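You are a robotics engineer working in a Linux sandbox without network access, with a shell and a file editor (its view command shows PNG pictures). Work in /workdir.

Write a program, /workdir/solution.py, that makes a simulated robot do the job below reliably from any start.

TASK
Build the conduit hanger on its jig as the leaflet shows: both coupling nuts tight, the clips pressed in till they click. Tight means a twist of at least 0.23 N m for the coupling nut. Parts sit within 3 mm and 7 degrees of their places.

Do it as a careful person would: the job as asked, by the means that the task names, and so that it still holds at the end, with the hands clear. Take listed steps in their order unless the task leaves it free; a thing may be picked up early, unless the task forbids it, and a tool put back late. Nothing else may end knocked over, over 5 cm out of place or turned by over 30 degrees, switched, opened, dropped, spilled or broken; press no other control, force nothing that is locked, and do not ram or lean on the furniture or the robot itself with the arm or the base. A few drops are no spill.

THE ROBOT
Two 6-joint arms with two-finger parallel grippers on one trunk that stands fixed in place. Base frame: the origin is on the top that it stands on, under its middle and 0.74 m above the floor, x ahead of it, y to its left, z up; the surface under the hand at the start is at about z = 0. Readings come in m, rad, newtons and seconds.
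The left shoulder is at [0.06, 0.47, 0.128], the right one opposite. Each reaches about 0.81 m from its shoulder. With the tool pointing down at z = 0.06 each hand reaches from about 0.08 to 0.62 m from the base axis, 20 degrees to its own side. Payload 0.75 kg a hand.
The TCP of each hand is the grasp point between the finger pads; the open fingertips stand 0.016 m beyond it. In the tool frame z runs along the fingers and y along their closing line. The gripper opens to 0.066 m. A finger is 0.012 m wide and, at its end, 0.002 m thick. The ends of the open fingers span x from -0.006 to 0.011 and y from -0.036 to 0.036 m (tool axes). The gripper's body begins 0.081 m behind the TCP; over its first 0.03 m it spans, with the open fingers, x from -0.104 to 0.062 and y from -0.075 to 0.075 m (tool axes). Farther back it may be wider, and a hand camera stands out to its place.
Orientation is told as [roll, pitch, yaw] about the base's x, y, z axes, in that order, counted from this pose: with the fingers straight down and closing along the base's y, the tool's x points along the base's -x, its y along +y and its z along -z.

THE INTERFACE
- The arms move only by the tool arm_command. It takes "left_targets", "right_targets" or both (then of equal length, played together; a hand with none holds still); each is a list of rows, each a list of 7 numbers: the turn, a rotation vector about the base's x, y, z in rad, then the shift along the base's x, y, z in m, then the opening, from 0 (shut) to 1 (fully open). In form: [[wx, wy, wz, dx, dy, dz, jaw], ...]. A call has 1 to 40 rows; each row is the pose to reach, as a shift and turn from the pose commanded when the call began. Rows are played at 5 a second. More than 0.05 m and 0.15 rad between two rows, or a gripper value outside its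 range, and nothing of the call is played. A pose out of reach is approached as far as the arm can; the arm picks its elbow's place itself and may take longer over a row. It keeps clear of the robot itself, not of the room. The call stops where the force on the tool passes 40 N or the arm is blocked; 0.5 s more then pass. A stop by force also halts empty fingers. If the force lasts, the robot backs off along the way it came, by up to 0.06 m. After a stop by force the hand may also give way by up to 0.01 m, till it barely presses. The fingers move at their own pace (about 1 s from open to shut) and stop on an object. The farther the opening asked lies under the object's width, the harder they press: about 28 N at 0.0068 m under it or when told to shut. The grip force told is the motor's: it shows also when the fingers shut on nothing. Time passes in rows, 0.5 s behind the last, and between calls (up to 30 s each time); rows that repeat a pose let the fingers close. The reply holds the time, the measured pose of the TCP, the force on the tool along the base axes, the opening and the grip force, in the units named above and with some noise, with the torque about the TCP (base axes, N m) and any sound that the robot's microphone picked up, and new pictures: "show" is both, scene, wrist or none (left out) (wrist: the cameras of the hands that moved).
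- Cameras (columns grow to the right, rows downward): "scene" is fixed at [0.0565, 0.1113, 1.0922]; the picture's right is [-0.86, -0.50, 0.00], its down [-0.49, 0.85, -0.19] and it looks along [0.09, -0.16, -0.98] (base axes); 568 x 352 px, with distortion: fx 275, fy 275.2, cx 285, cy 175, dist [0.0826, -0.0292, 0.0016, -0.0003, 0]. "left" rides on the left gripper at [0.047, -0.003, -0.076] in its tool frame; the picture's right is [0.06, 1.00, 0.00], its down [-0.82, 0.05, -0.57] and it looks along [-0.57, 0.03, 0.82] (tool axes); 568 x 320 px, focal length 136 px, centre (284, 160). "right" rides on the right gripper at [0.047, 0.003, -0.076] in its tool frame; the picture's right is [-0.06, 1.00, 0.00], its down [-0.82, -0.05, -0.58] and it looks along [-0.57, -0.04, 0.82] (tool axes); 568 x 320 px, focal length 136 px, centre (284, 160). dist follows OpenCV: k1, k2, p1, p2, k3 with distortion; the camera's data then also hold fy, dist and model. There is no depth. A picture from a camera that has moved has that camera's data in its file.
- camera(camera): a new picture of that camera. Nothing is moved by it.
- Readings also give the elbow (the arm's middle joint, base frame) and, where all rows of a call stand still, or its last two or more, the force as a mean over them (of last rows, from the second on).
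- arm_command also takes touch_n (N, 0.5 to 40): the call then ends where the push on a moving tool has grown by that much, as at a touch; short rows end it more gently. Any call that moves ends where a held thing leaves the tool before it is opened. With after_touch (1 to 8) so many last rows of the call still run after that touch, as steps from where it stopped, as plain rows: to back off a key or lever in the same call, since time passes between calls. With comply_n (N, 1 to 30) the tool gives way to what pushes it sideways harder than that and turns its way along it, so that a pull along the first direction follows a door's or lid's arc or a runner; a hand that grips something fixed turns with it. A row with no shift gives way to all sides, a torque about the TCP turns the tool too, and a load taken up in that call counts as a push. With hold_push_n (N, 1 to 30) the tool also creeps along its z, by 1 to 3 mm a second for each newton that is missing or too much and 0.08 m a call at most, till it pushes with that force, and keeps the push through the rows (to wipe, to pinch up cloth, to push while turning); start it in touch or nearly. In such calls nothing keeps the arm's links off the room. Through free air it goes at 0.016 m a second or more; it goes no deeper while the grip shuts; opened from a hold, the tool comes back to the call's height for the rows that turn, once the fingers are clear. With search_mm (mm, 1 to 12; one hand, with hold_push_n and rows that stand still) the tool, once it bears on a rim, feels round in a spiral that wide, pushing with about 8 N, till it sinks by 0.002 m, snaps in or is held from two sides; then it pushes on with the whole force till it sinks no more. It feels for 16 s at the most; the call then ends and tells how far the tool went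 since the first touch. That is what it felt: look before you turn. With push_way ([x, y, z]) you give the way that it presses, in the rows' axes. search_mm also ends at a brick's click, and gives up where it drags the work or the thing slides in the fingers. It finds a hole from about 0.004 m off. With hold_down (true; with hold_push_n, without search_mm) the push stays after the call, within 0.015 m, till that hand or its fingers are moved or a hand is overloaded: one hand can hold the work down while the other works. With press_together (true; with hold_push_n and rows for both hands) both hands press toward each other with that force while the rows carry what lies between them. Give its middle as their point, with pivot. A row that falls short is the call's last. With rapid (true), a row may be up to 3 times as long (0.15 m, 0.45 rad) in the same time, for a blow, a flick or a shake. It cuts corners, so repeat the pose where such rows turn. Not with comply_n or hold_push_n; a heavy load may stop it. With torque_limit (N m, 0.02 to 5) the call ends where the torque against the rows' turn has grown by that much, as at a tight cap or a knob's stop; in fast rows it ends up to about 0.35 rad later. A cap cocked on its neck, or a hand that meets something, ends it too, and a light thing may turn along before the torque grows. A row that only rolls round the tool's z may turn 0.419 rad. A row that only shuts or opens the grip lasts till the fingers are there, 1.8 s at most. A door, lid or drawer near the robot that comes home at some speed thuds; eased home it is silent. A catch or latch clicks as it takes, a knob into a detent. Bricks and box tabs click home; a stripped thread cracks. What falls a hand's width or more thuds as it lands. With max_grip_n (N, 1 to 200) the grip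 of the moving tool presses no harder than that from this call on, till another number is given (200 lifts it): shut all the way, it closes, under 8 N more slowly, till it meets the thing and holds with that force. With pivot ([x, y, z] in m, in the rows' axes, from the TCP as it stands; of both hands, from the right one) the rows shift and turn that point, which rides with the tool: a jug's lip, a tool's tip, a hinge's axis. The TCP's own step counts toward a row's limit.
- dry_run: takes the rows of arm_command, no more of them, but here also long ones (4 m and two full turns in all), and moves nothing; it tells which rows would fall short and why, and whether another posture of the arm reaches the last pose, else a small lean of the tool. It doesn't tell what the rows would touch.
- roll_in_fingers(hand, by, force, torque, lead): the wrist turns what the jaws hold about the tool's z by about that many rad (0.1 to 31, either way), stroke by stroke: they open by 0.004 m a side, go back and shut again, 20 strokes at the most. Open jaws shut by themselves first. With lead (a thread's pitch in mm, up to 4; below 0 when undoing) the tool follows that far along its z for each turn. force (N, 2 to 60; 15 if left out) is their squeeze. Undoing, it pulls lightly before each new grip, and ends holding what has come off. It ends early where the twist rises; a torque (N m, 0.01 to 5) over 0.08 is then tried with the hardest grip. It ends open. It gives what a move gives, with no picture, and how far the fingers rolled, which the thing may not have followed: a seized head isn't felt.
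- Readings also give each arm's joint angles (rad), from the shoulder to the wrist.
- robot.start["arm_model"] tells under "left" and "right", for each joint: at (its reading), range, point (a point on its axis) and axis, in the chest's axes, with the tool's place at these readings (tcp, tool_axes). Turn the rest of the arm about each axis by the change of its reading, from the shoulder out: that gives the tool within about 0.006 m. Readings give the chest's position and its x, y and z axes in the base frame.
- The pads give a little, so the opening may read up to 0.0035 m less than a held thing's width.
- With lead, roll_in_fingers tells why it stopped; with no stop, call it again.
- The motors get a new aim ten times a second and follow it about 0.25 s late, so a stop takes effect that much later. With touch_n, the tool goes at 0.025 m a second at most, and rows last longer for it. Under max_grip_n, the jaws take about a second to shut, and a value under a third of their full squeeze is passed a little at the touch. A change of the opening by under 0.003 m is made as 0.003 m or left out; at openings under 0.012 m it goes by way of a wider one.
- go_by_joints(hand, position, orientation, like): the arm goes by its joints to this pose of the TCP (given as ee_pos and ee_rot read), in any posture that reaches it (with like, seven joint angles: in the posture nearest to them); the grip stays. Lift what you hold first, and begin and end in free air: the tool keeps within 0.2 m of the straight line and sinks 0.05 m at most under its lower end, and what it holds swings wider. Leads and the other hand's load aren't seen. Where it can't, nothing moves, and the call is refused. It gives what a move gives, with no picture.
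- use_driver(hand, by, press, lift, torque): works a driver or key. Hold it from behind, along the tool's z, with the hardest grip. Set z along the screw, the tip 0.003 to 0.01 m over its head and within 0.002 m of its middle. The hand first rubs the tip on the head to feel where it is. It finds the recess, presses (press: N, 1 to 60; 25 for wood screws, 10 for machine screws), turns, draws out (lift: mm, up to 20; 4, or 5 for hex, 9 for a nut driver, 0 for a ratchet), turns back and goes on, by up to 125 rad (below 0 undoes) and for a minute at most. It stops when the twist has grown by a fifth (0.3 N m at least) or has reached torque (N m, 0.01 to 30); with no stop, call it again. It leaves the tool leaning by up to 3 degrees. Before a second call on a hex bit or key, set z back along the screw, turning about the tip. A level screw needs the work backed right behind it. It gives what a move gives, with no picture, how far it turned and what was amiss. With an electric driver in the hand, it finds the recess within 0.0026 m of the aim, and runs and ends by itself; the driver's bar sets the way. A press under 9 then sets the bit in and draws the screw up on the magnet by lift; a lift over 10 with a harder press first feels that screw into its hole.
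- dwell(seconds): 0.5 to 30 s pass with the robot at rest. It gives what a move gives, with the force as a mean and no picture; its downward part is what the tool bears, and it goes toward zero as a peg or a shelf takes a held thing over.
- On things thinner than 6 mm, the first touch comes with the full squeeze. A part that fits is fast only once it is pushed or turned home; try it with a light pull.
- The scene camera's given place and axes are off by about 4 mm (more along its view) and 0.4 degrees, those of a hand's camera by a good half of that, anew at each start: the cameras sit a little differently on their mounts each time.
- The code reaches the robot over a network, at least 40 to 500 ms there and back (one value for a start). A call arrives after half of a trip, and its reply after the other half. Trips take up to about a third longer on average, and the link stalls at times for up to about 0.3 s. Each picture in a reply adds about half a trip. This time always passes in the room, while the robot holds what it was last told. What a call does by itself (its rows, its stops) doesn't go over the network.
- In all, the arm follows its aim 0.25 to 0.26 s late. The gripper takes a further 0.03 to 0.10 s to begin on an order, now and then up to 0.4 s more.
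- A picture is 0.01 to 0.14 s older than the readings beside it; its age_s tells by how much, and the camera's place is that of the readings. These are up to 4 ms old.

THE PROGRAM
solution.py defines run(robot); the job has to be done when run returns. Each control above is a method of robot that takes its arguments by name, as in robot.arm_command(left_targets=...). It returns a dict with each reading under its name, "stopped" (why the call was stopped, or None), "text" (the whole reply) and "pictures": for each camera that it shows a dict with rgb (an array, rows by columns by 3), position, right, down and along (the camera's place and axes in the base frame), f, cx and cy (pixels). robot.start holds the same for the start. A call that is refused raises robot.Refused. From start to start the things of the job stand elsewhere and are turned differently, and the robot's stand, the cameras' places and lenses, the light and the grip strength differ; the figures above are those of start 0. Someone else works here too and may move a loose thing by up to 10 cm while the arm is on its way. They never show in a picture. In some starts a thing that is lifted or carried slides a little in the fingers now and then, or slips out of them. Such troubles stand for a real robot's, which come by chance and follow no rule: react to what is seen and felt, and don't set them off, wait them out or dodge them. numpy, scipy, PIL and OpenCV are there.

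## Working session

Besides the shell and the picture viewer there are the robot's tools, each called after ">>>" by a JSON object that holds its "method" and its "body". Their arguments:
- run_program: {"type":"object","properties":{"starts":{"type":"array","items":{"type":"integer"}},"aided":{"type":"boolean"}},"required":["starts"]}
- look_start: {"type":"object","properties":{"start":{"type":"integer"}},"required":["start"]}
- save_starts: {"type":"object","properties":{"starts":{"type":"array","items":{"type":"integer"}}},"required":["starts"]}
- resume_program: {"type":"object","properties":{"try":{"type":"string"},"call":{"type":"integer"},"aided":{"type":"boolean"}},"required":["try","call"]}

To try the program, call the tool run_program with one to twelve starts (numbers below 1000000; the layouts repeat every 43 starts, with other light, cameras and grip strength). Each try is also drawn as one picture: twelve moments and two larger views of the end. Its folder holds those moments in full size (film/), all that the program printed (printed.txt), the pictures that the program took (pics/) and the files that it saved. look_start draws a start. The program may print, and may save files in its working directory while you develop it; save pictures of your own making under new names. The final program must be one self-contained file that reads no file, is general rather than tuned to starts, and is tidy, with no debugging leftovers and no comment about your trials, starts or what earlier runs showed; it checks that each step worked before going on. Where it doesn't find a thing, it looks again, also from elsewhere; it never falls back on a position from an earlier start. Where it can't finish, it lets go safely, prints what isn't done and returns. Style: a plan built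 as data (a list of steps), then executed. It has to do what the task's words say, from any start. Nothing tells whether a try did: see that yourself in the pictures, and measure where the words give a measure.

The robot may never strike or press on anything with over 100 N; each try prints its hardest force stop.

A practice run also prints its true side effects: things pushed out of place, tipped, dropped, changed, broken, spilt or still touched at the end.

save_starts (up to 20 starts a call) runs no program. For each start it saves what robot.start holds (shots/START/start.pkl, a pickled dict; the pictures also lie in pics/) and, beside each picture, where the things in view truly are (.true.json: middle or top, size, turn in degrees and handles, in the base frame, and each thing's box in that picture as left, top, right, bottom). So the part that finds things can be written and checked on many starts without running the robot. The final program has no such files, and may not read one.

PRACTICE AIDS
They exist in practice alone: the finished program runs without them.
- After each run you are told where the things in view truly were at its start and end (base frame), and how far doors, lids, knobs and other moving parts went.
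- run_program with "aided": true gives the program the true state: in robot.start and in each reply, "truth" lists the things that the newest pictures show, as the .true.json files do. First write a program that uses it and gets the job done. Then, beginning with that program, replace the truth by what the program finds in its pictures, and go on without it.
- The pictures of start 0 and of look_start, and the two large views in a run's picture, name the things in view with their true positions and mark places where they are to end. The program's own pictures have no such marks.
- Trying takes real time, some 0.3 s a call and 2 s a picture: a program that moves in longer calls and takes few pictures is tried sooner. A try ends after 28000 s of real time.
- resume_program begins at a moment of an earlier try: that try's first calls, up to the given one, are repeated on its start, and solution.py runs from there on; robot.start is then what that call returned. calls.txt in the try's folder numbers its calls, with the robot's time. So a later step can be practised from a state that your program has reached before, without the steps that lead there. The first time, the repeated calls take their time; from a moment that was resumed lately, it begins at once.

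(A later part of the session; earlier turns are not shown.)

```bash
cd /workdir && cat src/d_arm.py src/e_grips.py
```

```text
# ---------------------------------------------------------------- one arm

FULL_GAP, EMPTY_GAP = 66 * MM, 4 * MM
JOINT_SCATTER = np.array([1.8, 2.2, 3.8, 2.2, 3.8, 2.6]) * 1e-3
ERROR_DOUBT = np.r_[[0.035] * 3, [0.05] * 3, [0.004] * 3, [1.6 * MM] * 3, 0.001, 0.001]
POSTURE_DOUBT = spread_of(0.1, 0.1, 0.4, 0.4)


class Arm:
    """Moves one arm in true coordinates, making up for its joints' friction and for the errors of its readings."""

    def __init__(self, robot, side):
        self.robot, self.side = robot, side
        self.errors = np.zeros(len(ERROR_DOUBT))
        self.extra_lead, self.opening, self.anchored = np.zeros((2, 6)), FULL_GAP, False
        self.held, self.grasp, self.first_grasp, self.shunned, self.clicked = None, np.eye(4), np.eye(4), [], False
        self.take(robot.start)
        self.aim = self.q.copy()
        shot = robot.start['pictures'][side]
        axes = Rotation.from_matrix(np.array([shot['right'], shot['down'], shot['along']]).T).as_matrix()
        self.told_mount = inverse(forward(self.q, side)) @ frame(axes, shot['position'])
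        self.warmth = Picture(shot, self.q, self.pose, self.told_mount, self.gap).warmth

    def take(self, reply):
        """Keep a reply's readings; the tool's pose is read more finely than the joints, so it sharpens them."""
        self.reply, self.gap, flip = reply, reply[self.side + '_finger_gap'], -SIDE[self.side]
        self.clicked |= any(sound in str(reply.get('heard')) for sound in ('snap', 'click'))
        q = np.array(reply[self.side + '_joint angles'])[[0, 1, 3, 4, 5, 6]] * [flip, 1, 1, flip, 1, flip]
        read = frame(Rotation.from_euler('xyz', reply[self.side + '_ee_rot']).as_matrix() @ FINGERS_DOWN,
                     reply[self.side + '_ee_pos'])
        weights = np.array([1, 1, 1, 10, 10, 10.0])
        self.q = q + np.linalg.lstsq(np.vstack([jacobian(q, self.side) * weights[:, None], np.eye(6)]),
                                     np.r_[step_to(read, forward(q, self.side)) * weights, np.zeros(6)], rcond=None)[0]

    @contextlib.contextmanager
    def trying(self, tool):
        """If what is done with the tool at this pose ends in trouble, the pose is shunned from then on."""
        try:
            yield
        except Trouble:
            self.shunned.append(tool)
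            raise

    def offsets(self, q, errors):
        return errors[:6] + np.r_[0, errors[12:], 0, 0, 0] * (gravity_torques(q, self.side) - [0, 6, 4, 0, 0, 0])

    def tool_at(self, q, errors):
        return forward(q + self.offsets(q, errors), self.side)

    def mount(self, errors):
        return nudged(self.told_mount, errors[6:12])

    def camera_at(self, q, errors):
        return self.tool_at(q, errors) @ self.mount(errors)

    @property
    def push(self):
        """The upward force on the tool, friction included."""
        return self.reply[self.side + '_wrist_force'][2]

    @property
    def twist(self):
        """The torque against a right-handed roll of the tool."""
        return -self.pose[:3, 2] @ self.reply[self.side + '_wrist_torque']

    @property
    def pose(self):
        return self.tool_at(self.q, self.errors)

    def joints(self, pose):
        q = joints_for(pose, self.side)
        return q - self.offsets(q, self.errors)

    def leads(self, q):
        """How far the aim must lie ahead of each joint to move it down (first row) or up (second row)."""
        g = gravity_torques(q, self.side)
        sag = np.array([0, -3.5 - 2.3 * g[1], -1.5 * g[2], -10 * g[3], -5 * g[4], 0])
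        friction = np.array([1.8, 7.5 + 1.35 * abs(g[1]), 6.0, 1.5, 3.0, 1.5])
        return np.array([sag - friction, sag + friction]) * 1e-3 + self.extra_lead

    def call(self, control, **arguments):
        try:
            self.take(getattr(self.robot, control)(**arguments))
        except self.robot.Refused as refusal:
            raise Trouble('the robot refused a move (%s)' % refusal)

    def anchor(self):
        """Make the commanded pose known, in free air."""
        aim = self.q + self.leads(self.q).mean(0)
        pose = forward(aim, self.side)
        turn = Rotation.from_matrix(pose[:3, :3] @ FINGERS_DOWN).as_euler('xyz')
        self.call('go_by_joints', hand=self.side, position=list(pose[:3, 3]), orientation=list(turn),
                  like=list(self.reply[self.side + '_joint angles']))
        self.aim, self.anchored = aim, True

    def rows(self, poses, start):
        return {self.side + '_targets': [[*step_to(pose, start), self.opening / FULL_GAP] for pose in poses]}

    def play(self, aims, **options):
        """Command these joint aims, one row each, or more where they lie too far apart."""
        poses = [forward(self.aim, self.side)]
        for before, after in zip([self.aim] + aims, aims):
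            step = step_to(forward(after, self.side), poses[-1])
            widest = 0.14 if abs(after - before)[:5].any() else 0.4
            count = int(max(length(step[:3]) / widest, length(step[3:]) / 0.045)) + 1
            poses += [forward(before + (after - before) * (k + 1) / count, self.side) for k in range(count)]
        for first in range(0, len(poses) - 1, 40):
            last = first + 41 >= len(poses)
            self.call('arm_command', **self.rows(poses[first + 1:first + 41], poses[first]), **(options if last else {}))
            if self.reply['stopped'] or 'out of reach' in self.reply['text']:
                self.aim, self.anchored = self.q.copy(), False
                return False
        self.aim = aims[-1]
        return True

    def aims(self, path):
        """Aims that lead joint targets by what friction and weight need, and the way that each joint moves last."""
        aims, before, lead, ways = [], self.q, self.aim - self.q, np.zeros(6, int)
        for q in path:
            moving, leads = abs(q - before) > 0.1 * JOINT_SCATTER, self.leads(q)
            ways = np.where(moving, np.sign(q - before), ways).astype(int)
            lead = np.where(ways > 0, leads[1], np.where(ways < 0, leads[0], np.clip(lead, *np.sort(leads, 0))))
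            aims.append(q + lead)
            before = np.where(moving, q, before)
        return aims, ways

    def reaches(self, path):
        """Whether the robot, asked beforehand, would follow joint targets without stopping short of its own body."""
        poses = [forward(aim, self.side) for aim in self.aims(path)[0][::-(len(path) // 40 + 1)][::-1]]
        try:
            return 'body' not in self.robot.dry_run(**self.rows(poses, forward(self.aim, self.side)))['text']
        except self.robot.Refused:
            return True

    def follow(self, path, rest=3, learn=True, **options):
        """Run through joint targets, and learn from the miss."""
        aims, ways = self.aims(path)
        done = self.play(aims + aims[-1:] * rest, **options)
        if done and learn and rest > 1:
            miss = (path[-1] - self.q) * (ways != 0)
            sure = miss ** 2 / (miss ** 2 + (3 * JOINT_SCATTER) ** 2)
            for row, way in enumerate((-1, 1)):
                self.extra_lead[row] += miss * np.where(ways == way, 0.25 + 0.55 * sure, 0.15 + 0.55 * sure)
        return done

    def line(self, goal, start=None, pace=20 * MM):
        """Joint targets along the straight way to a pose."""
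        start = self.pose if start is None else start
        step = step_to(goal, start)
        count = int(max(length(step[3:]) / pace, length(step[:3]) / 0.1)) + 1
        path = [self.joints(nudged(start, step * (k + 1) / count)) for k in range(count)]
        if np.isnan(path).any():
            raise Trouble('a straight move leaves the reach')
        return path

    def swing(self, start, goal):
        """Joint targets along the straight way in joint space."""
        poses = [forward(start + (goal - start) * t, self.side) for t in np.linspace(0, 1, 9)]
        steps = np.array([step_to(b, a) for a, b in zip(poses, poses[1:])])
        count = int(8 * max(np.linalg.norm(steps[:, :3], axis=1).max() / 0.13,
                            np.linalg.norm(steps[:, 3:], axis=1).max() / 0.038)) + 1
        return [start + (goal - start) * (k + 1) / count for k in range(count)]

    def sink(self, depth):
        """Lower the aim straight down, with the joints' leads as they are."""
        change = self.joints(shift(z=-depth) @ self.pose) - self.joints(self.pose)
        return self.play([self.aim + change * share for share in (0.5, 1, 1, 1)])

    def roll(self, angle, pace, **options):
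        """Turn the last joint alone."""
        count = int(abs(angle) / pace) + 1
        return self.play([self.aim + np.r_[np.zeros(5), angle * min(1, (k + 1) / count)] for k in range(count + 2)], **options)

    def relax(self):
        """Stop pressing on whatever the tool touches."""
        self.play([self.q + self.leads(self.q).mean(0)] * 2)

    def set_jaws(self, opening, **options):
        self.opening = float(np.clip(opening, 0, FULL_GAP))
        self.play([self.aim], **options)

    def picture(self):
        """What the hand's camera shows now; the last reply's picture serves if it has one."""
        shot = self.reply['pictures'].get(self.side)
        if shot is None:
            self.play([self.aim], show='wrist')
            shot = self.reply['pictures'][self.side]
        return Picture(shot, self.q, self.pose, self.mount(self.errors), self.gap, self.warmth)


class Calibration:
    """Finds both arms' reading errors and the jig's place from the jig's poses as the cameras saw them."""

    def __init__(self, arms, jig):
        self.arms, self.first_jig, self.sightings = list(arms), jig, []
        self.doubt = np.r_[ERROR_DOUBT, ERROR_DOUBT, 0.1, 0.03, 0.03]
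        self.values, self.spread, self.jig = np.zeros(len(self.doubt)), np.diag(self.doubt ** 2), jig

    def errors(self, values, arm):
        return values[:-3].reshape(2, -1)[self.arms.index(arm)]

    def jig_at(self, values):
        return nudged(self.first_jig, np.r_[0, 0, values[-3:], 0])

    def in_camera(self, values, arm, q):
        return inverse(arm.camera_at(q, self.errors(values, arm))) @ self.jig_at(values)

    def expected_spread(self, arm, picture, point):
        """How far the jig may seem displaced from here, as a step about the given point."""
        def seen(values):
            return picture.pose @ self.in_camera(values, arm, picture.q) @ inverse(self.jig) @ shift(*point)
        slopes = np.array([step_to(seen(self.values + d), seen(self.values)) / 1e-5
                           for d in np.eye(len(self.values)) * 1e-5]).T
        return slopes @ self.spread @ slopes.T + posture_spread(picture, point)

    def add(self, arm, picture, fit, offset):
        """Take in a fit of something that sits at this offset on the jig."""
        unsure = np.linalg.inv(fit.information + np.eye(6)) * 2 + posture_spread(picture, fit.pose[:3, 3])
        self.sightings.append((arm, picture.q, picture.pose, fit.pose, offset, np.linalg.cholesky(np.linalg.inv(unsure)).T))

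        def misfit(values):
            misses = [weight @ step_to(camera @ self.in_camera(values, who, q) @ place, seen)
                      for who, q, camera, seen, place, weight in self.sightings]
            return np.r_[np.concatenate([m / (1 + m @ m / 60) ** 0.25 for m in misses]), values / self.doubt]
        result = least_squares(misfit, self.values, x_scale=self.doubt, max_nfev=6)
        self.values, self.spread = result.x, np.linalg.inv(result.jac.T @ result.jac)
        self.jig = self.jig_at(self.values)
        for each in self.arms:
            each.errors = self.errors(self.values, each)


def posture_spread(picture, point):
    """The camera's own unsteadiness, as a step about a point that it looks at."""
    return spread_about(POSTURE_DOUBT, np.eye(3), picture.pose[:3, 3], point)


# ---------------------------------------------------------------- the hand and its grips

TIP, PAD_MIDDLE, PAD_HALF = 17.7 * MM, 3.4 * MM, 5.9 * MM
SPARE_GAP, BACK_OFF, NUT_GRIP = 14 * MM, 45 * MM, 16 * MM + TIP
PITCHES = np.radians([0, 15, -15, 30, -30, 37, -37, 45, -45, 53, -53, -60])


def spread_over(*ranges):
    """A grid of points from (first, last, count) ranges."""
    return np.array(list(itertools.product(*(np.linspace(*r) for r in ranges))))


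def finger_points():
    """Points on both shut fingers, which taper toward their tips."""
    points = np.vstack([spread_over((-2.5 - 16 * t, 9.2 + 13 * t, 3), (6 * t, 2 + 22 * t, 2), (17.7 - 63 * t, 0, 1))
                        for t in (0, 0.1, 0.2, 0.35, 0.5, 0.7, 1)]) * MM + [0, 1e-6, 0]
    return np.vstack([points, points * [1, -1, 1]])


FINGERS = finger_points()
PALM = np.vstack([spread_over((-24, 30, 4), (-66, 66, 8), (-50, 0, 1)),
                  spread_over((-45, 64, 6), (-75, 75, 8), (-81, 0, 1)),
                  spread_over((-109, -65, 3), (-45, 45, 6), (-98, 0, 1)),
                  spread_over((-109, 64, 2), (-45, 45, 5), (-120, -150, 2)),
                  spread_over((-45, 45, 2), (-75, 75, 2), (-110, -140, 2)),
                  spread_over((-50, 50, 2), (-45, 45, 3), (-175, -245, 3))]) * MM
FINGER_BALLS = np.array([[1, 4, -24, 15], [1, -4, -24, 15], [2, 20, -90, 17], [2, -20, -90, 17]]) * MM
PALM_BALLS = np.array([[35, 0, -90, 14], [-76, 0, -122, 22], [3, 70, -83, 1], [3, -70, -83, 1], [-4, 0, -161, 37],
                       [-16, 0, -108, 36]]) * MM


def placed(tools, points):
    """Tool-frame points for a stack of tool poses."""
    return points @ tools[:, :3, :3].transpose(0, 2, 1) + tools[:, None, :3, 3]


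def opened(points, gaps):
    """Points on the shut fingers, moved apart for each gap."""
    return points + np.sign(points) * [0, 0.5, 0] * np.reshape(gaps, (-1, 1, 1))


def turns_about_z(count):
    return [rot_z(2 * np.pi * k / count) for k in range(count)]


class Kind:
    """A sort of part: how it can rest on a level top, which turns leave it the same, and how it can be gripped.

    A pinch is (index of the rest, turn of the closing line in degrees, then in mm: width, height of the fingertips,
    offset from the part's middle, and last a cost). Each gives a grip at every pitch of the hand. Skewed pinches
    hold the part less surely; they only serve to fetch it out of a tight corner.
    """

    def __init__(self, name, rests, turns, pinches, fetching=(), either_way_up=False, threaded=False, floor=0.0,
                 yaw_doubt=0.2 * DEG):
        self.name, self.solid, self.threaded, self.floor, self.yaw_doubt = name, SOLIDS[name], threaded, floor, yaw_doubt
        self.rests = [self.resting(turn) for turn in rests]
        flips = [np.eye(3), rot_x(np.pi)] if either_way_up else [np.eye(3)]
        middle = shift(*self.solid.centre)
        self.twins = np.array([middle @ frame(turn @ flip) @ inverse(middle)
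                               for turn in turns_about_z(turns) for flip in flips])
        skewed = [(rest, turn, self.extent(rest, turn), low, offset, 3.0 + 0.6 * abs(offset))
                  for rest, low in fetching for turn in range(15, 180, 15) for offset in (0, -5, 5)]
        grips = [(inverse(self.rests[pinch[0]]) @ frame(rot_z(pinch[1] * DEG)) @ self.grip(pinch[3] * MM, pinch[4] * MM, pitch, yaw),
                  pinch[2] * MM, pinch[5], pinch[0] if pinch in skewed else -1)
                 for pinch in pinches + skewed if pinch[2] < 59 for pitch in PITCHES for yaw in (0, np.pi)]
        if threaded:
            grips.append((tool_pose(UP * NUT_GRIP, np.pi / 2), 17 * MM, 0.0, -1))
        self.grips, self.widths, self.costs, self.only_rest = (np.array(column) for column in zip(*grips))
        self.finishing = (-self.grips[:, 2, 2] > np.cos(46 * DEG)) & (self.only_rest < 0)
        if threaded:
            self.finishing[:-1] = False
        self.reach = np.linalg.norm(self.solid.corners[:, :2], axis=1).max()
        self.long = self.reach > 0.1
        self.skin = self.solid.points[self.solid.rank < 150 / len(self.solid.points)]

    def resting(self, turn):
        place = -turn @ self.solid.centre
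        return frame(turn, [place[0], place[1], -(self.solid.corners @ turn.T)[:, 2].min()])

    def rest_of(self, pose):
        """The index of the rest that a pose is nearest to."""
        return np.argmax([(rest[2, :3] @ (pose @ self.twins)[:, 2, :3].T).max() for rest in self.rests])

    def extent(self, rest, turn):
        return 2 * abs(carry(frame(rot_z(-turn * DEG)) @ self.rests[rest], self.solid.corners)[:, 1]).max() / MM

    @staticmethod
    def grip(low, offset, pitch, yaw):
        """The tool's pose with the lower corner of its fingertips at this height, closing along y."""
        turn = tool_pose([0, 0, 0], yaw, pitch)
        corner = PAD_MIDDLE - PAD_HALF * np.clip(pitch / (30 * DEG), -1, 1)
        lowest = carry(turn, [[PAD_MIDDLE + way * PAD_HALF, 0, TIP] for way in (1, -1)])[:, 2].min()
        return shift(offset - carry(turn, [corner, 0, TIP])[0], 0, low - lowest) @ turn


def clip_kind(name, radius):
    middle = radius + 10.7
    offset = middle - SOLIDS[name].centre[2] / MM
    return Kind(name, [np.eye(3), rot_y(np.pi / 2) @ rot_z(np.pi / 2), rot_y(np.pi / 2), rot_x(np.pi), rot_x(55 * DEG)], 2,
                [(0, 0, 22, 9.7, 0, 0.0), (0, 90, 2 * radius, middle - 7, 0, 0.3), (1, 0, 2 * radius, 4, offset, 0.0),
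                 (1, 0, 2 * radius, 11, offset, 0.5), (2, 0, 22, 8, -6, 0.3), (3, 90, 2 * radius, 3, 0, 0.3)],
                [(1, 6)])


KINDS = {kind.name: kind for kind in (
    Kind('bolt', [np.eye(3), rot_y(94.8 * DEG)], 6,
         [(0, 0, 10, 15, 0, 0.0), (0, 30, 10, 15, 0, 0.0), (0, 0, 10, 30, 0, 1.0), (1, 0, 10, 1.5, 6, 0.3)], [(1, 1.5)],
         yaw_doubt=3.5 * DEG),
    Kind('square washer', [np.eye(3)], 4, [(0, 0, 41, 1.5, 0, 0.0)], either_way_up=True, floor=14 * MM),
    Kind('strut', [np.eye(3)], 2, [(0, 0, 41, 7, 0, 0.0), (0, 0, 41, 7, 18, 2.0)]),
    Kind('saddle washer', [np.eye(3), rot_y(np.pi / 2), rot_x(np.pi), rot_x(np.pi / 2)], 2,
         [(0, 0, 52, 5, 0, 0.0), (0, 90, 40, 11.8, 0, 0.3), (1, 0, 52, 18, 0, 0.3), (2, 0, 52, 2, 0, 0.3),
          (3, 90, 40, 36, 0, 0.5)], [(0, 5)]),
    Kind('coupling nut', [np.eye(3), rot_y(np.pi / 2)], 6, [(0, 90, 17, 14, 0, 0.0), (1, 0, 19.6, 2, 0, 0.0)], [(1, 2)],
         either_way_up=True, threaded=True),
    clip_kind('small clip', 15.5), clip_kind('large clip', 19))}
STOCK = {name: 1 if name == 'strut' else 2 for name in KINDS}
```

```bash
cd /workdir && cat src/f_bench.py src/g_looking.py
```

```text
# ---------------------------------------------------------------- what stands on the table

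CELL, MAP_CORNER, MAP_SHAPE = 2 * MM, np.array([-0.3, -0.85]), (600, 850)
PLACES = (np.moveaxis(np.indices(MAP_SHAPE), 0, -1) * CELL + MAP_CORNER).astype(np.float32)
CLUTTER_HEIGHT = 15 * MM


def cells(points):
    index = ((points[..., :2] - MAP_CORNER) / CELL + 0.5).astype(int)
    return index[..., 0].clip(0, MAP_SHAPE[0] - 1), index[..., 1].clip(0, MAP_SHAPE[1] - 1)


def widened(image, radius):
    size = 2 * round(radius / CELL) + 1
    return cv2.dilate(image, cv2.getStructuringElement(cv2.MORPH_ELLIPSE, (size, size)))


def footprint(points):
    """A map of the points' convex hull."""
    mask = np.zeros(MAP_SHAPE, np.uint8)
    cv2.fillConvexPoly(mask, cv2.convexHull(np.stack(cells(points)[::-1], 1).astype(np.int32)), 1)
    return mask > 0


def rooms(points, *maps):
    """The least height of each set of points over each height map."""
    index = np.ravel_multi_index(cells(points), MAP_SHAPE)
    return np.array([(points[..., 2] - heights.take(index)).min(-1) for heights in maps])


class Part:
    def __init__(self, kind, pose):
        self.kind, self.pose, self.fitted, self.studied, self.tries = kind, pose, False, False, 0

    @property
    def middle(self):
        return carry(self.pose, self.kind.solid.centre)

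    @property
    def bottom(self):
        return carry(self.pose, self.kind.solid.corners)[:, 2].min()

    @property
    def item(self):
        return self.kind.solid, self.pose

    def rest_at(self, pose):
        """Take a fitted pose, but not one that reaches into the table."""
        self.pose = pose
        self.pose = shift(z=max(0.0, -self.bottom)) @ pose


class Relief:
    """Height maps of the obstacles, widened by little, more and much."""

    def __init__(self, bench, without=None):
        heights = np.zeros(MAP_SHAPE, np.float32)
        for solid, pose in bench.items(without) + bench.board():
            for prism in solid.prisms:
                corners = carry(pose, np.vstack(prism.rings))
                mask = footprint(corners)
                heights[mask] = np.maximum(heights[mask], corners[:, 2].max())
        self.tight, self.roomy, self.wide = (np.maximum(widened(heights, r * MM), bench.tall) for r in (2, 8, 16))
        self.doubtful = np.maximum(self.roomy, bench.clutter * np.float32(CLUTTER_HEIGHT))
        self.holder = bench.holder * np.float32(CLUTTER_HEIGHT)

    def cost(self, tools, gaps):
        """For tool poses: nothing in the open, more near obstacles, infinite where the hand would touch."""
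        fingers = rooms(placed(tools, opened(FINGERS, gaps)), self.tight, self.roomy, self.doubtful, self.holder) < 0.7 * MM
        palm = rooms(placed(tools, PALM), self.roomy, self.wide, self.doubtful) < np.array([[6], [14], [8]]) * MM
        return np.where(fingers[0] | palm[0], np.inf, [0.5, 1, 8] @ fingers[1:] + [0.5, 3] @ palm[1:])


class Bench:
    """What is known of the table: the jig, the parts, the leaflet and where other things lie."""

    def __init__(self):
        self.jig, self.parts, self.leaflet = None, [], None
        self.tall = np.zeros(MAP_SHAPE, np.float32)
        self.clutter, self.holder, self.misleading = np.zeros((3, *MAP_SHAPE), bool)

    def board(self):
        return [] if self.jig is None else [(BOARD, self.jig)] + [(TAB, self.jig @ shift(x * MM)) for x in (-182, 182)]

    def pockets(self):
        return [] if self.jig is None else [(POCKET, self.jig @ shift(x)) for x in (-HALF_SPAN, HALF_SPAN)]

    def fitted(self):
        return [part.item for part in self.parts if part.fitted]

    def items(self, without=None):
        return self.pockets() + [part.item for part in self.parts if part is not without]

    def known_things(self, ink=None):
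        """What is masked out of a picture when a part is looked for: all things, or those that might show its ink."""
        labels = [(LABEL, self.jig @ shift(y=y * MM)) for y in (-29, 29)]
        items = [item for item in self.items() if ink in (None, item[0].ink)]
        return items + self.board()[1:] + labels + [(LEAFLET, self.leaflet)] + OWN_BODY

    def stand_leaflet(self, pose):
        """The leaflet stands like a tent, with its ridge along the y of its pose."""
        across, along = np.moveaxis(abs((PLACES - pose[:2, 3]) @ pose[:2, :2]), -1, 0) / MM
        heights = LEAFLET_HEIGHT * MM * (1 - across / (LEAFLET_DEPTH / 2)) * (along < LEAFLET_WIDTH / 2)
        self.leaflet, self.tall = pose, widened(heights.clip(0).astype(np.float32), 14 * MM)

    def free_spots(self, relief, count=9):
        """The barest places in the middle of the table, spread out."""
        taken = (relief.tight > 0) | self.clutter
        distance = ndimage.distance_transform_edt(~taken) * CELL
        spots = spread_over((0.16, 0.46, 16), (-0.34, 0.34, 35))
        merit, chosen = np.minimum(distance[cells(spots)], 0.07) - 0.06 * abs(spots[:, 1]), []
        for _ in range(count):
            chosen.append(spots[merit.argmax()])
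            merit[np.linalg.norm(spots - chosen[-1], axis=1) < 0.09] = -1
        return chosen


# ---------------------------------------------------------------- which postures the arms can take

def body_room(side, tools, q, gaps):
    """About how much nearer the robot lets the hand come to the arm's foot, its upper arm and the trunk."""
    balls = np.hstack([placed(tools, opened(FINGER_BALLS[:, :3], gaps)), placed(tools, PALM_BALLS[:, :3])])
    lean, near = q[:, 1] + 0.31, balls - shoulder(side)
    upper = np.stack([np.sin(lean) * np.cos(q[:, 0]), np.sin(lean) * np.sin(q[:, 0]), np.cos(lean)], 1)[:, None]
    along = (near * upper).sum(2, keepdims=True).clip(0, length(UPPER_ARM))
    ahead, aside = near[..., 0].clip(0), abs(near[..., 1])
    out = np.max([ahead, aside, (ahead + aside) / np.sqrt(2)], 0) - 0.115
    distances = [np.maximum(out, 0.25 * out + balls[..., 2] - 0.095), np.linalg.norm(near - along * upper, axis=2) - 0.055,
                 np.linalg.norm(balls[..., :2], axis=2) - 0.059]
    return (np.min(distances, 0) - np.r_[FINGER_BALLS[:, 3], PALM_BALLS[:, 3]]).min(1)


def posture_cost(arm, tools, gaps):
    """For tool poses: nothing at ease, more near a limit of the arm, infinite beyond it."""
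    q = joints_for(tools, arm.side) - arm.errors[:6]
    inward = -SIDE[arm.side] * q[:, 0]
    with np.errstate(invalid='ignore'):
        margins = np.array([(1.325 - inward) / 0.08, (inward + 1.12) / 0.08, (1.18 - q[:, 1]) / 0.1, (q[:, 2] - 0.5) / 0.4,
                            (3.0 - q[:, 2]) / 0.1, (2.6 - abs(q[:, 3])) / 0.6, (q[:, 4] - 0.3) / 0.3, (2.15 - q[:, 4]) / 0.15,
                            (2.93 - abs(q[:, 5])) / 0.3, (body_room(arm.side, tools, q, gaps) + 10 * MM) / (40 * MM),
                            (SIDE[arm.side] * tools[:, 1, 3] + 0.3) / 0.01])
        costs = np.where((margins > 0).all(0), 1.5 * ((1 - margins).clip(0) ** 2).sum(0), np.inf)
    for tool in arm.shunned:
        near = np.linalg.norm(tools[:, :3, 3] - tool[:3, 3], axis=1) < 0.04
        same_line, same_turn = abs(tools[:, :3, 1] @ tool[:3, 1]) > np.cos(12 * DEG), abs(tools - tool).max((1, 2)) < 0.2
        costs += near * (1.5 * same_line + 4 * same_turn)
    return costs


def clear_way(arm, relief, postures):
    """Whether the hand and what it holds pass freely along straight joint moves through these postures."""
    q = np.array([step for a, b in zip(postures, postures[1:])
                  for step in np.linspace(a, b, 3 + int(abs(b - a) @ [40, 40, 30, 14, 14, 8]))])
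    tools = np.array([arm.tool_at(each, arm.errors) for each in q])
    gap = max(arm.gap, arm.opening)
    hand = opened(FINGERS, gap)[0]
    if arm.held:
        hand = np.vstack([hand, carry(arm.grasp, arm.held.kind.skin)])
    hand = placed(tools, np.vstack([hand, PALM]))
    room, body = rooms(hand, np.maximum(relief.wide, CLUTTER_HEIGHT))[0], body_room(arm.side, tools, q, gap)
    drifts = [np.linalg.norm((hand - hand[k])[..., :2], axis=2).max(1) for k in (0, -1)]
    needed = np.min([room[k] - 3 * MM + drift for k, drift in zip((0, -1), drifts)], 0).clip(None, 8 * MM)
    return (room > needed).all() and (body > min(0, body[0] - 2 * MM, body[-1] - 2 * MM)).all()


def route(arm, relief, goal):
    """Joint targets that lead to a pose: straight if that is free, else lifted, else by way of the open middle."""
    start, end = arm.pose, arm.joints(goal)
    if np.isnan(end).any():
        raise Trouble('a pose is beyond the %s arm' % arm.side)
    for detour, height in itertools.product((None, 0.3, 0.12), (0, 0.02, 0.04, 0.06, 0.09, 0.12, 0.16, 0.2)):
        level = min(start[2, 3], goal[2, 3]) + height
        postures = [arm.q] + [lifted(arm, pose, level - pose[2, 3]) for pose in (start, goal)] + [end]
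        if detour:
            middle = arm.joints(tool_pose([0.31, detour * SIDE[arm.side], max(level, 0.14)]))
            postures.insert(2, np.r_[middle[:5], (arm.q[5] + end[5]) / 2])
        if clear_way(arm, relief, postures):
            return [q for a, b in zip(postures, postures[1:]) if abs(b - a).max() > 5e-3
                    for q in arm.swing(a, b) + [b]][:-1] or [end]
    raise Trouble('no free way for the %s arm' % arm.side)


def lifted(arm, pose, rise):
    """The posture for a pose raised straight up, or as nearly so as the arm allows."""
    inward = (np.array([0.3, 0.25 * SIDE[arm.side], 0]) - pose[:3, 3]) * [1, 1, 0]
    rise = max(rise, 0)
    poses = np.array([shift(*(UP * rise * up + inward / length(inward) * rise * across)) @ pose
                      for up in (1, 0.6, 0.3) for across in (0, 0.3, 0.6)])
    usable = np.isfinite(posture_cost(arm, poses, arm.opening))
    return arm.joints(poses[usable.argmax()] if usable.any() else pose)


# ---------------------------------------------------------------- how to get a part to its place

REGRIP_COST = 3.0


class Choices:
    """For a part at one of several equal poses: the cost of each grip by each arm, and the tool's pose for it."""

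    def __init__(self, arms, kind, poses, relief, usable=True, headroom=20 * MM):
        tools = (np.array(poses)[:, None, None] @ kind.twins[:, None] @ kind.grips).reshape(-1, len(kind.grips), 4, 4)
        level = (tools[..., 2, 2] < -np.cos(62 * DEG)) & (abs(tools[..., 2, 1]) < np.sin(24 * DEG)) & usable
        costs = np.full((len(arms), *level.shape), np.inf)
        gaps = np.broadcast_to(kind.widths + SPARE_GAP, level.shape)[level]
        near = tools[level]
        back, above = near @ shift(z=-BACK_OFF), shift(z=headroom) @ near
        reach = np.array([posture_cost(arm, np.vstack([near, back, above]), np.tile(gaps, 3)).reshape(3, -1).max(0)
                          for arm in arms])
        some = np.isfinite(reach).any(0)
        reach[:, some] += np.max([relief.cost(near[some] @ shift(z=-share * BACK_OFF), gaps[some])
                                  for share in (0, 0.5)], 0)
        costs[:, level] = reach + 1.2 * (1 + near[:, 2, 2]) + 6 * near[:, 2, 1] ** 2
        self.costs, self.tools = costs.min(1) + kind.costs / 2, tools[costs.argmin(1), np.arange(len(kind.grips))]


class Transfer:
    """One pick and place: the arm, the part's pose in its grip, and the pose where the part is to be let go."""

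    def __init__(self, arm, kind, grip, first_tool, last_tool, final):
        self.arm, self.width, self.skewed, self.final = arm, kind.widths[grip], kind.only_rest[grip] >= 0, final
        self.grasp, self.tool, self.opening = inverse(kind.grips[grip]), first_tool, min(FULL_GAP, self.width + SPARE_GAP)
        self.source, self.target = first_tool @ self.grasp, last_tool @ self.grasp


def stages(arms, kind, spot, relief, usable):
    """The ways to put a part down at a spot between two grips."""
    for index, rest in enumerate(kind.rests[:2]):
        period = 2 * np.pi / sum((rest @ twin @ inverse(rest))[2, 2] > 0.999 for twin in kind.twins)
        for yaw in np.arange(0, period - 0.01, np.pi / (12 if kind.long else 6)):
            pose = frame(rot_z(yaw), [*spot, 0]) @ rest
            under = cells(carry(pose, kind.skin))
            if not relief.wide[under].any() and not relief.doubtful[under].any():
                yield Choices(arms, kind, [pose], relief, usable & np.isin(kind.only_rest, (-1, index)))


def first_grips(arms, part, relief):
    kind = part.kind
    return Choices(arms, kind, [part.pose], relief, np.isin(kind.only_rest, (-1, kind.rest_of(part.pose))))


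def next_transfer(arms, bench, part, goals, aside=False):
    """The first pick and place of the cheapest sequence that brings a part to one of its goal poses.

    With aside, that first one takes the part to a bare spot elsewhere.
    """
    kind, relief = part.kind, Relief(bench, part)
    start = first_grips(arms, part, relief)
    ends = [Choices(arms, kind, goals, relief, kind.finishing, headroom=40 * MM)]
    usable = (kind.only_rest < 0) | (start.costs.min(0) < start.costs.min() + 0.5)
    spots = ([] if aside else [part.middle[:2]]) + bench.free_spots(relief)
    for tried in range(len(spots) + 1):
        costs, onward = np.array([end.costs for end in ends]), np.r_[0, np.full(len(ends) - 1, np.inf)]
        for _ in range(4):
            holding = (costs + onward[:, None, None]).min(0)
            onward[1:] = (costs[1:] + np.where(kind.only_rest < 0, holding, np.inf)).min((1, 2)) + REGRIP_COST
        onward[0] = np.inf if aside else 0
        totals = start.costs + costs + onward[:, None, None]
        if tried == len(spots) or totals.min() <= start.costs.min() + REGRIP_COST + 0.6 * tried:
            break
        ends += stages(arms, kind, spots[tried], relief, usable)
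    if not np.isfinite(totals.min()):
        raise Trouble('no grip brings the %s to its place' % kind.name)
    end, arm, grip = np.unravel_index(totals.argmin(), totals.shape)
    return Transfer(arms[arm], kind, grip, start.tools[arm, grip], ends[end].tools[arm, grip], end == 0)


# ---------------------------------------------------------------- looking at things

ALONE = np.eye(4)
LEAST_SUPPORT, LEAST_LIKENESS = 0.13, 0.6
PARKING = {side: tool_pose([0.27, 0.5 * way, 0.22]) for side, way in SIDE.items()}


def yaws_of(kind, rest, step):
    """Turns about the upright, this far apart, that make a resting part look different."""
    period = 2 * np.pi / sum((rest @ twin @ inverse(rest))[2, 2] > 0.999 for twin in kind.twins)
    return np.arange(0, period - 0.01, step)


def refit(pictures, part, doubts, bench):
    """A part's pose fitted anew, given doubts about it as for spread_of."""
    solid, (tilt, turn, slide, rise) = part.kind.solid, doubts
    spread = spread_of(min(tilt, 0.15 / solid.radius), min(turn, 0.15 / solid.radius), slide, rise)
    return Fit(pictures, [(solid, ALONE)], part.pose, spread_about(spread, np.eye(3), part.middle, part.pose[:3, 3]),
               bench.items(part))


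def patch_for(pictures, solid, place, reach):
    return Patch(pictures, solid.ink, place, 1.2 * solid.radius + reach + 18 * MM, max(MM, solid.radius / 50))


def recognise(pictures, kinds, place, reach, bench, floors):
    """The best of all ways that one of these kinds could rest near a place: (likeness, part).

    The heights that it may rest on are tried in turn while the match is poor; the first is the likeliest.
    """
    solid, results = max((kind.solid for kind in kinds), key=lambda solid: solid.radius), []
    for index, floor in enumerate(floors):
        if any(abs(floor - tried) < 3 * MM for tried in floors[:index]) or any(likeness > 1.05 for likeness, _ in results):
            continue
        patch = patch_for(pictures, solid, [*place[:2], floor + 12 * MM], reach)
        guesses = [(*patch.match([(kind.solid, ALONE)], frame(rot_z(yaw), [*place[:2], floor]) @ rest, reach), kind)
                   for kind in kinds for rest in kind.rests for yaw in yaws_of(kind, rest, min(20 * DEG, 0.008 / solid.radius))]
        for merit, pose, kind in sorted(guesses, key=lambda guess: -guess[0])[:3]:
            fit = refit(pictures, Part(kind, pose), (0.2, 7, 1.5, 1), bench)
            results.append((merit + fit.support - 0.1 * (index > 0), Part(kind, fit.pose)))
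    return max(results, key=lambda result: result[0])


def viewpoints(point):
    """Tool poses from which the hand's camera has a point in its free view, and the camera's offset from it."""
    tools = []
    for yaw, pitch, distance, aside in itertools.product(np.arange(12) * np.pi / 6, np.radians([0, -22, 22, -42, 42]),
                                                         (0.14, 0.18, 0.24, 0.31), (0, -0.5, 0.5)):
        tools.append(tool_pose(point, yaw, pitch) @ shift(0.12 * distance - 0.047, aside * distance, 0.076 - distance))
    tools = np.array(tools)
    return tools, placed(tools, np.array([[0.047, 0, -0.076]]))[:, 0] - point


class Looker:
    """Both arms and what they know of the table; moves them safely and takes pictures."""

    def __init__(self, robot):
        self.robot, self.bench = robot, Bench()
        self.arms = [Arm(robot, side) for side in SIDE]

    def heed(self, arm, went_through):
        """Raise Trouble if a move was stopped, after easing the arm off, or if it lost the held part."""
        reason = arm.reply['stopped'] or 'a pose was out of reach'
        if not went_through:
            arm.follow(arm.swing(arm.q, lifted(arm, arm.pose, 15 * MM)), rest=1)
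            arm.anchor()
            raise Trouble(reason)
        if arm.held and arm.gap < EMPTY_GAP:
            raise Trouble('it slipped out of the fingers')

    def move(self, arm, path, **options):
        self.heed(arm, arm.follow(path, **options))

    def way_to(self, arm, goal):
        """Park the other arm, and find a free way to a pose."""
        for other in self.arms:
            if other is not arm and length(other.pose[:3, 3] - PARKING[other.side][:3, 3]) > 0.04:
                self.move(other, route(other, Relief(self.bench, other.held), PARKING[other.side]), rest=0)
        return route(arm, Relief(self.bench, arm.held), goal)

    def travel(self, arm, goal, **options):
        with arm.trying(goal):
            self.move(arm, self.way_to(arm, goal), **options)

    def can_go(self, arm, first, *onward):
        """Whether the arm can travel to a pose and go on straight to others; near its body the robot is asked."""
        try:
            path = self.way_to(arm, first)
            for start, goal in zip((first, *onward), onward):
                path += arm.line(goal, start)
        except Trouble:
            return False
        tools = np.array([forward(q, arm.side) for q in path])
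        return body_room(arm.side, tools, np.array(path), arm.opening).min() > 30 * MM or arm.reaches(path)

    def view_costs(self, arm, point, earlier, nearest):
        tools, offsets = viewpoints(point)
        distances = np.linalg.norm(offsets, axis=1)
        ways = offsets / distances[:, None]
        costs = posture_cost(arm, tools, FULL_GAP) + 12 * distances + 5 * (distances < nearest) + 3 * (0.85 - ways[:, 2]).clip(0)
        for picture in earlier:
            before = picture.pose[:3, 3] - point
            costs += 9 * (ways @ before / length(before) - 0.75).clip(0)
        some, relief = np.isfinite(costs), Relief(self.bench)
        sights = point + offsets[some, None] * np.linspace(0.25, 1, 8)[:, None]
        costs[some] += (relief.cost(shift(z=-18 * MM) @ tools[some], FULL_GAP) + 3 * (rooms(sights, relief.tight)[0] < 0)
                        + 0.25 * abs(joints_for(tools[some], arm.side) - arm.q).max(1))
        return tools, costs

    def look_at(self, point, earlier=(), arm=None, nearest=0.0):
        """A close picture of a point, from another side than the earlier ones: (arm, picture)."""
        arms = self.arms if arm is None else [arm]
        tools, costs = zip(*(self.view_costs(each, point, earlier, nearest) for each in arms))
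        costs = np.array(costs) + [[0.6 * (length(each.pose[:3, 3] - point) > 0.25)] for each in arms]
        for which, index in zip(*np.unravel_index(np.argsort(costs, None)[:12], costs.shape)):
            arms[which].opening = FULL_GAP
            if np.isfinite(costs[which, index]) and self.can_go(arms[which], tools[which][index]):
                self.travel(arms[which], tools[which][index], rest=2, show='wrist')
                return arms[which], arms[which].picture()
        raise Trouble('a place cannot be looked at')

    def two_looks(self, point, arm=None):
        arm, first = self.look_at(point, arm=arm)
        return [first, self.look_at(point, [first], arm)[1]]
```

```bash
cd /workdir && cat src/h_survey.py
```

```text
# ---------------------------------------------------------------- surveying the table

SURVEY_VIEWS = [(0.22, 0.15, 35), (0.2, 0.15, 12), (0.25, 0.15, 0), (0.33, 0.15, -6), (0.37, 0.15, -22),
                (0.4, 0.42, -22), (0.35, 0.42, -4), (0.25, 0.42, 0), (0.22, 0.38, 18), (0.22, 0.34, 42)]
SURVEY_SHIFTS = [(0, 0, 0.19), (-0.02, -0.09, 0.17), (-0.04, 0.06, 0.22)]
POCKETS = [(POCKET, shift(x)) for x in (-HALF_SPAN, HALF_SPAN)]
SEARCHES = [(['strut'], (300, 41)), (['saddle washer'], (42, 42)), (['square washer'], (38, 38)),
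            (['small clip'], (30, 30)), (['large clip'], (36, 36)), (['bolt', 'coupling nut'], (16, 16))]


def mosaic(pictures, paint, height):
    """Blends one image from each picture onto a level plane over the map, trusting near and steep views most."""
    plane = np.array([[0, CELL, MAP_CORNER[0]], [CELL, 0, MAP_CORNER[1]], [0, 0, height], [0, 0, 1]])
    total, weights = 0, 5.0
    for picture in pictures:
        lens = np.array([[picture.focal, 0, picture.middle[0]], [0, picture.focal, picture.middle[1]], [0, 0, 1]])
        layers = np.dstack([paint(picture) * picture.free, picture.free]).astype(np.float32)
        layers = cv2.warpPerspective(layers, lens @ inverse(picture.pose)[:3] @ plane, MAP_SHAPE[::-1],
                                     flags=cv2.INTER_LINEAR | cv2.WARP_INVERSE_MAP)
        eye, along = picture.pose[:3, 3].astype(np.float32), picture.pose[:3, 2].astype(np.float32)
        x, y, z = PLACES[:, :1, 0] - eye[0], PLACES[:1, :, 1] - eye[1], np.float32(height - eye[2])
        weight = (x * along[0] + y * along[1] + z * along[2] > 0) * z ** 2 / (x ** 2 + y ** 2 + z ** 2) ** 3
        total, weights = total + weight * layers[..., 0], weights + weight * layers[..., 1]
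    return total / weights


def stand_out(image, inner, outer, yaws):
    """For each cell, how much more ink lies within an outline than in a rim around it, and the best yaw for that."""
    half = int(np.linalg.norm(outer, axis=1).max() * MM / CELL) + 1
    merit, turn, spectrum = np.full(MAP_SHAPE, -1.0), np.zeros(MAP_SHAPE), fft.rfft2(np.float32(image))
    for yaw in yaws:
        core, whole = (cv2.fillPoly(np.zeros((2 * half + 1,) * 2, np.float32), [np.int32(
            (outline @ rot_z(yaw)[1::-1, :2].T * MM / CELL + half).round())], 1) for outline in (inner, outer))
        kernel = fft.rfft2(core / core.sum() - (whole - core) / (whole - core).sum(), MAP_SHAPE)
        result = np.roll(fft.irfft2(spectrum * kernel.conj(), MAP_SHAPE), (half, half), (0, 1))
        merit, turn = np.maximum(merit, result), np.where(result > merit, yaw, turn)
    return merit, turn


def best_place(merit, turn, middle, half):
    """The best of stand_out's results within a box: (merit, pose)."""
    best = np.unravel_index(np.where((abs(PLACES - middle) < half).all(2), merit, -1).argmax(), MAP_SHAPE)
    return merit[best], frame(rot_z(turn[best]), [*PLACES[best], 0])


def locate_jig(pictures, near, reach, yaws):
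    """The pose where the jig's two dark pockets match best: (merit, pose)."""
    patch = Patch(pictures, 'dark', [*near[:2], TRAY_FLOOR], reach + 0.18, 4 * MM)
    return max((patch.match(POCKETS, frame(rot_z(yaw), [*near[:2], 0]), reach) for yaw in yaws), key=lambda g: g[0])


def locate_leaflet(pictures):
    """The leaflet's pose, from the front edge of its white paper."""
    paper, front = mosaic(pictures, lambda picture: picture.ink('metal') / 255, 0), -LEAFLET_DEPTH / 2
    inner, outer = rectangle(100, LEAFLET_WIDTH, front + 50), rectangle(130, LEAFLET_WIDTH + 60, front + 35)
    merit, pose = best_place(*stand_out(paper, inner, outer, np.radians(np.arange(-30, 31, 1.5))), [0.65, 0], [0.2, 0.35])
    note('leaflet %.2f' % merit, pose[:2, 3] * 1e3)
    if merit < 0.15:
        raise Trouble('the leaflet was not found')
    return pose


def locate_holder(pictures):
    """A map of where the clip holder lies, from its two light rails."""
    light = mosaic(pictures, lambda picture: picture.tints()[2].clip(-0.3, 0.2), CLUTTER_HEIGHT)
    rails = np.vstack([rectangle(200, 13, 0, -14.5)[[3, 0, 1, 2, 3]], rectangle(200, 13, 0, 14.5)[[0, 1, 2, 3, 0]]])
    merit, pose = best_place(*stand_out(light, rails, rectangle(212, 56), np.radians(np.arange(0, 180, 1.5))), [0.32, 0], [0.3, 0.55])
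    note('holder %.2f' % merit, pose[:2, 3] * 1e3)
    return footprint(carry(pose, np.c_[rectangle(203, 47) * MM, np.zeros(4)])) & (merit > 0.15)


def locate_clutter(pictures):
    """A map of where outlines show that something lies, such as a holder or a tool."""
    edges = mosaic(pictures, Picture.edges, 10 * MM)
    busy = (edges > 0.02 + 2 * np.median(edges[abs(PLACES - [0.3, 0]).max(2) < 0.3])).astype(np.uint8)
    busy = cv2.morphologyEx(busy, cv2.MORPH_OPEN, np.ones((2, 2), np.uint8))
    return widened(1 - widened(busy, 14 * MM), 16 * MM) == 0


def inked_places(pictures, kind, size, barred, count):
    """The places where a blot of this kind's ink and about this size stands out most, each with a doubt."""
    height = kind.floor + 10 * MM
    ink = mosaic(pictures, lambda picture: picture.ink(kind.solid.ink) / 255, height)
    merit, _ = stand_out(ink, rectangle(*size), rectangle(size[0] + 30, size[1] + 30),
                         np.radians(np.arange(0, 180, 180 if size[0] == size[1] else 3)))
    merit[barred | (abs(PLACES - [0.32, 0]) > [0.42, 0.66]).any(2)] = 0
    for _ in range(count):
        peak = np.unravel_index(merit.argmax(), MAP_SHAPE)
        if merit[peak] < 0.1:
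            return
        blots = ndimage.label(ink > 0.5 * merit[peak])[0]
        blot = (blots == blots[peak]) & (blots > 0)
        overlong = blot.any() and length(np.ptp(PLACES[blot], axis=0)) > (1.4 * size[0] + 60) * MM
        merit[np.linalg.norm(PLACES - PLACES[peak], axis=2) < (12 + 0.7 * size[0]) * MM] = 0
        merit[blot] /= 2
        yield np.r_[PLACES[peak], height], 0.3 * overlong


def best_views(pictures, place, count=3):
    """The pictures that show a place largest."""
    def size(picture):
        around = place + spread_over((-0.015, 0.015, 3), (-0.015, 0.015, 3), (0, 0, 1))
        return picture.shows(picture.project(around)).mean() / length(picture.pose[:3, 3] - place)
    return sorted(pictures, key=size)[-count:]


class Surveyor(Looker):
    """Finds the jig, the arms' reading errors, the leaflet and the parts."""

    def sweep(self, arm, moved):
        """Pictures from high over this arm's half of the table."""
        pictures, arm.opening = [], FULL_GAP
        for x, y, pitch in SURVEY_VIEWS:
            try:
                self.travel(arm, tool_pose([x + moved[0], (y + moved[1]) * SIDE[arm.side], moved[2]], 0, pitch * DEG),
                            rest=2, show='wrist')
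                pictures.append(arm.picture())
            except Trouble as trouble:
                print('A survey view was left out: %s.' % trouble)
        return pictures

    def sight_jig(self, calibration, arm, pictures):
        """Start or extend the calibration with the pictures that show the whole jig."""
        _, rough = locate_jig(pictures[:5], (0.27, 0), 0.26, np.radians(np.arange(-180, 0, 6)))
        yaws, fits = np.arctan2(rough[1, 0], rough[0, 0]) + np.radians(np.arange(-9, 10, 3)), []
        for picture in pictures[:5]:
            merit, pose = locate_jig([picture], rough[:3, 3], 0.04, yaws)
            fit = Fit([picture], POCKETS, pose, spread_of(2, 1.5, 4, 6))
            note('jig %.2f %.2f %d' % (merit, fit.support, fit.count), end='; ')
            if merit > 0.35 and fit.support > 0.18 and fit.count > 250:
                fits.append((picture, fit))
        if not fits:
            raise Trouble('the jig was not found')
        calibration = calibration or Calibration(self.arms, rough)
        for picture, fit in fits:
            calibration.add(arm, picture, fit, ALONE)
        return calibration

    def calibration_views(self, arm, count=8):
        """Close views of the pockets in postures as unlike as can be: (tool pose, the pocket's offset on the jig)."""
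        views, relief = [], Relief(self.bench)
        for _, offset in POCKETS:
            tools, eyes = viewpoints(carry(self.bench.jig @ offset, [0, 0, TRAY_FLOOR]))
            cost = posture_cost(arm, tools, FULL_GAP) + relief.cost(shift(z=-70 * MM) @ tools, FULL_GAP)
            views += [(tool, offset) for tool in tools[(cost < 1.6) & (np.linalg.norm(eyes, axis=1) < 0.19)]]
        q = np.array([joints_for(tool, arm.side) for tool, _ in views]).reshape(-1, 6)
        chosen, apart = [], np.full(len(q), np.inf)
        for _ in range(min(count, len(q))):
            chosen.append(apart.argmax())
            apart = np.minimum(apart, np.linalg.norm((q - q[chosen[-1]]) * [2, 2, 2, 1, 1.5, 0.6], axis=1))
        return [views[k] for k in sorted(chosen, key=lambda k: q[k, 5])]

    def calibrate(self, calibration, arm):
        taken = 0
        for tool, offset in self.calibration_views(arm):
            try:
                self.travel(arm, tool, rest=2, show='wrist')
            except Trouble:
                continue
            picture, pose = arm.picture(), calibration.jig @ offset
            fit = Fit([picture], [(solid, inverse(offset) @ place) for solid, place in POCKETS], pose,
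                      2 * calibration.expected_spread(arm, picture, pose[:3, 3]))
            note('%.2f' % fit.support, step_to(fit.pose, pose)[3:] * 1e3, end='; ')
            if fit.support > LEAST_SUPPORT:
                calibration.add(arm, picture, fit, offset)
                self.bench.jig, taken = calibration.jig, taken + 1
        note(arm.errors[:6] * 1e3)
        if taken < 3:
            raise Trouble('the %s arm saw too little of the jig' % arm.side)

    def get_bearings(self, moved):
        """Calibrate both arms on the jig and place the leaflet; returns the survey's pictures."""
        def corrected():
            for arm, pictures in sweeps.items():
                for picture in pictures:
                    picture.pose = arm.camera_at(picture.q, arm.errors)
            self.bench.jig = calibration.jig
            self.bench.stand_leaflet(locate_leaflet(sum(sweeps.values(), [])))
            return sum(sweeps.values(), [])
        sweeps, calibration = {arm: self.sweep(arm, moved) for arm in self.arms}, None
        for arm in self.arms:
            calibration = self.sight_jig(calibration, arm, sweeps[arm])
        corrected()
        for arm in self.arms[::-1]:
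            self.calibrate(calibration, arm)
        return corrected()

    def missing(self, name):
        return max(0, STOCK[name] - sum(part.kind.name == name for part in self.bench.parts))

    def spot_parts(self, pictures):
        """Add to the bench those parts, not yet accounted for, that the pictures show."""
        relief = Relief(self.bench)
        for names, size in SEARCHES:
            wanted, kinds = sum(map(self.missing, names)), [KINDS[name] for name in names]
            if not wanted:
                continue
            views = [picture.without(self.bench.known_things(kinds[0].solid.ink)) for picture in pictures]
            finds = []
            for place, doubt in inked_places(views, kinds[0], size, self.bench.misleading, wanted + 3 * len(kinds) - 1):
                floors = [kinds[0].floor, float(relief.tight[cells(place)])]
                likeness, part = recognise(best_views(views, place), kinds, place, 12 * MM, self.bench, floors)
                finds.append((likeness - doubt, part))
                note(' spot', part.kind.name, '%.2f %.2f' % (likeness, doubt), part.middle * 1e3)
            for likeness, part in sorted(finds, key=lambda find: -find[0]):
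                apart = all(length(part.middle - other.middle) > 14 * MM for other in self.bench.parts)
                if likeness > LEAST_LIKENESS and apart and self.missing(part.kind.name):
                    self.bench.parts.append(part)

    def survey(self):
        for arm in self.arms:
            arm.anchor()
        for moved in SURVEY_SHIFTS:
            try:
                pictures = self.get_bearings(moved)
                break
            except Trouble as trouble:
                print('Surveying again: %s.' % trouble)
        else:
            raise Trouble('the work place could not be made out')
        self.spot_parts(pictures)
        views = [picture.without(self.bench.known_things() + self.bench.board()) for picture in pictures]
        self.bench.holder = locate_holder(views)
        self.bench.clutter = locate_clutter(views) | self.bench.holder
        for part in self.bench.parts:
            if part.bottom > 10 * MM:
                self.bench.clutter |= widened(np.uint8(footprint(carry(part.pose, part.kind.skin))), 15 * MM) > 0
        note(pictures=pictures, looker=self)

    def look_around(self, place):
        """Look for missing parts from three sides of a place."""
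        arm, pictures = None, []
        for _ in range(3):
            arm, picture = self.look_at(place, pictures, arm, nearest=0.23)
            pictures.append(picture)
        self.spot_parts(pictures)

    def search(self, name):
        """Look for a missing part all over the table; if that fails, look afresh for all loose parts."""
        for attempt, moved in enumerate(SURVEY_SHIFTS[::-1]):
            pictures = [picture for arm in self.arms for picture in self.sweep(arm, moved)]
            if attempt:
                self.bench.parts = [part for part in self.bench.parts if part.fitted]
                self.bench.misleading[:] = False
            self.spot_parts(pictures)
            if any(part.kind.name == name and not part.fitted for part in self.bench.parts):
                return
        raise Trouble('no %s can be found' % name)
```

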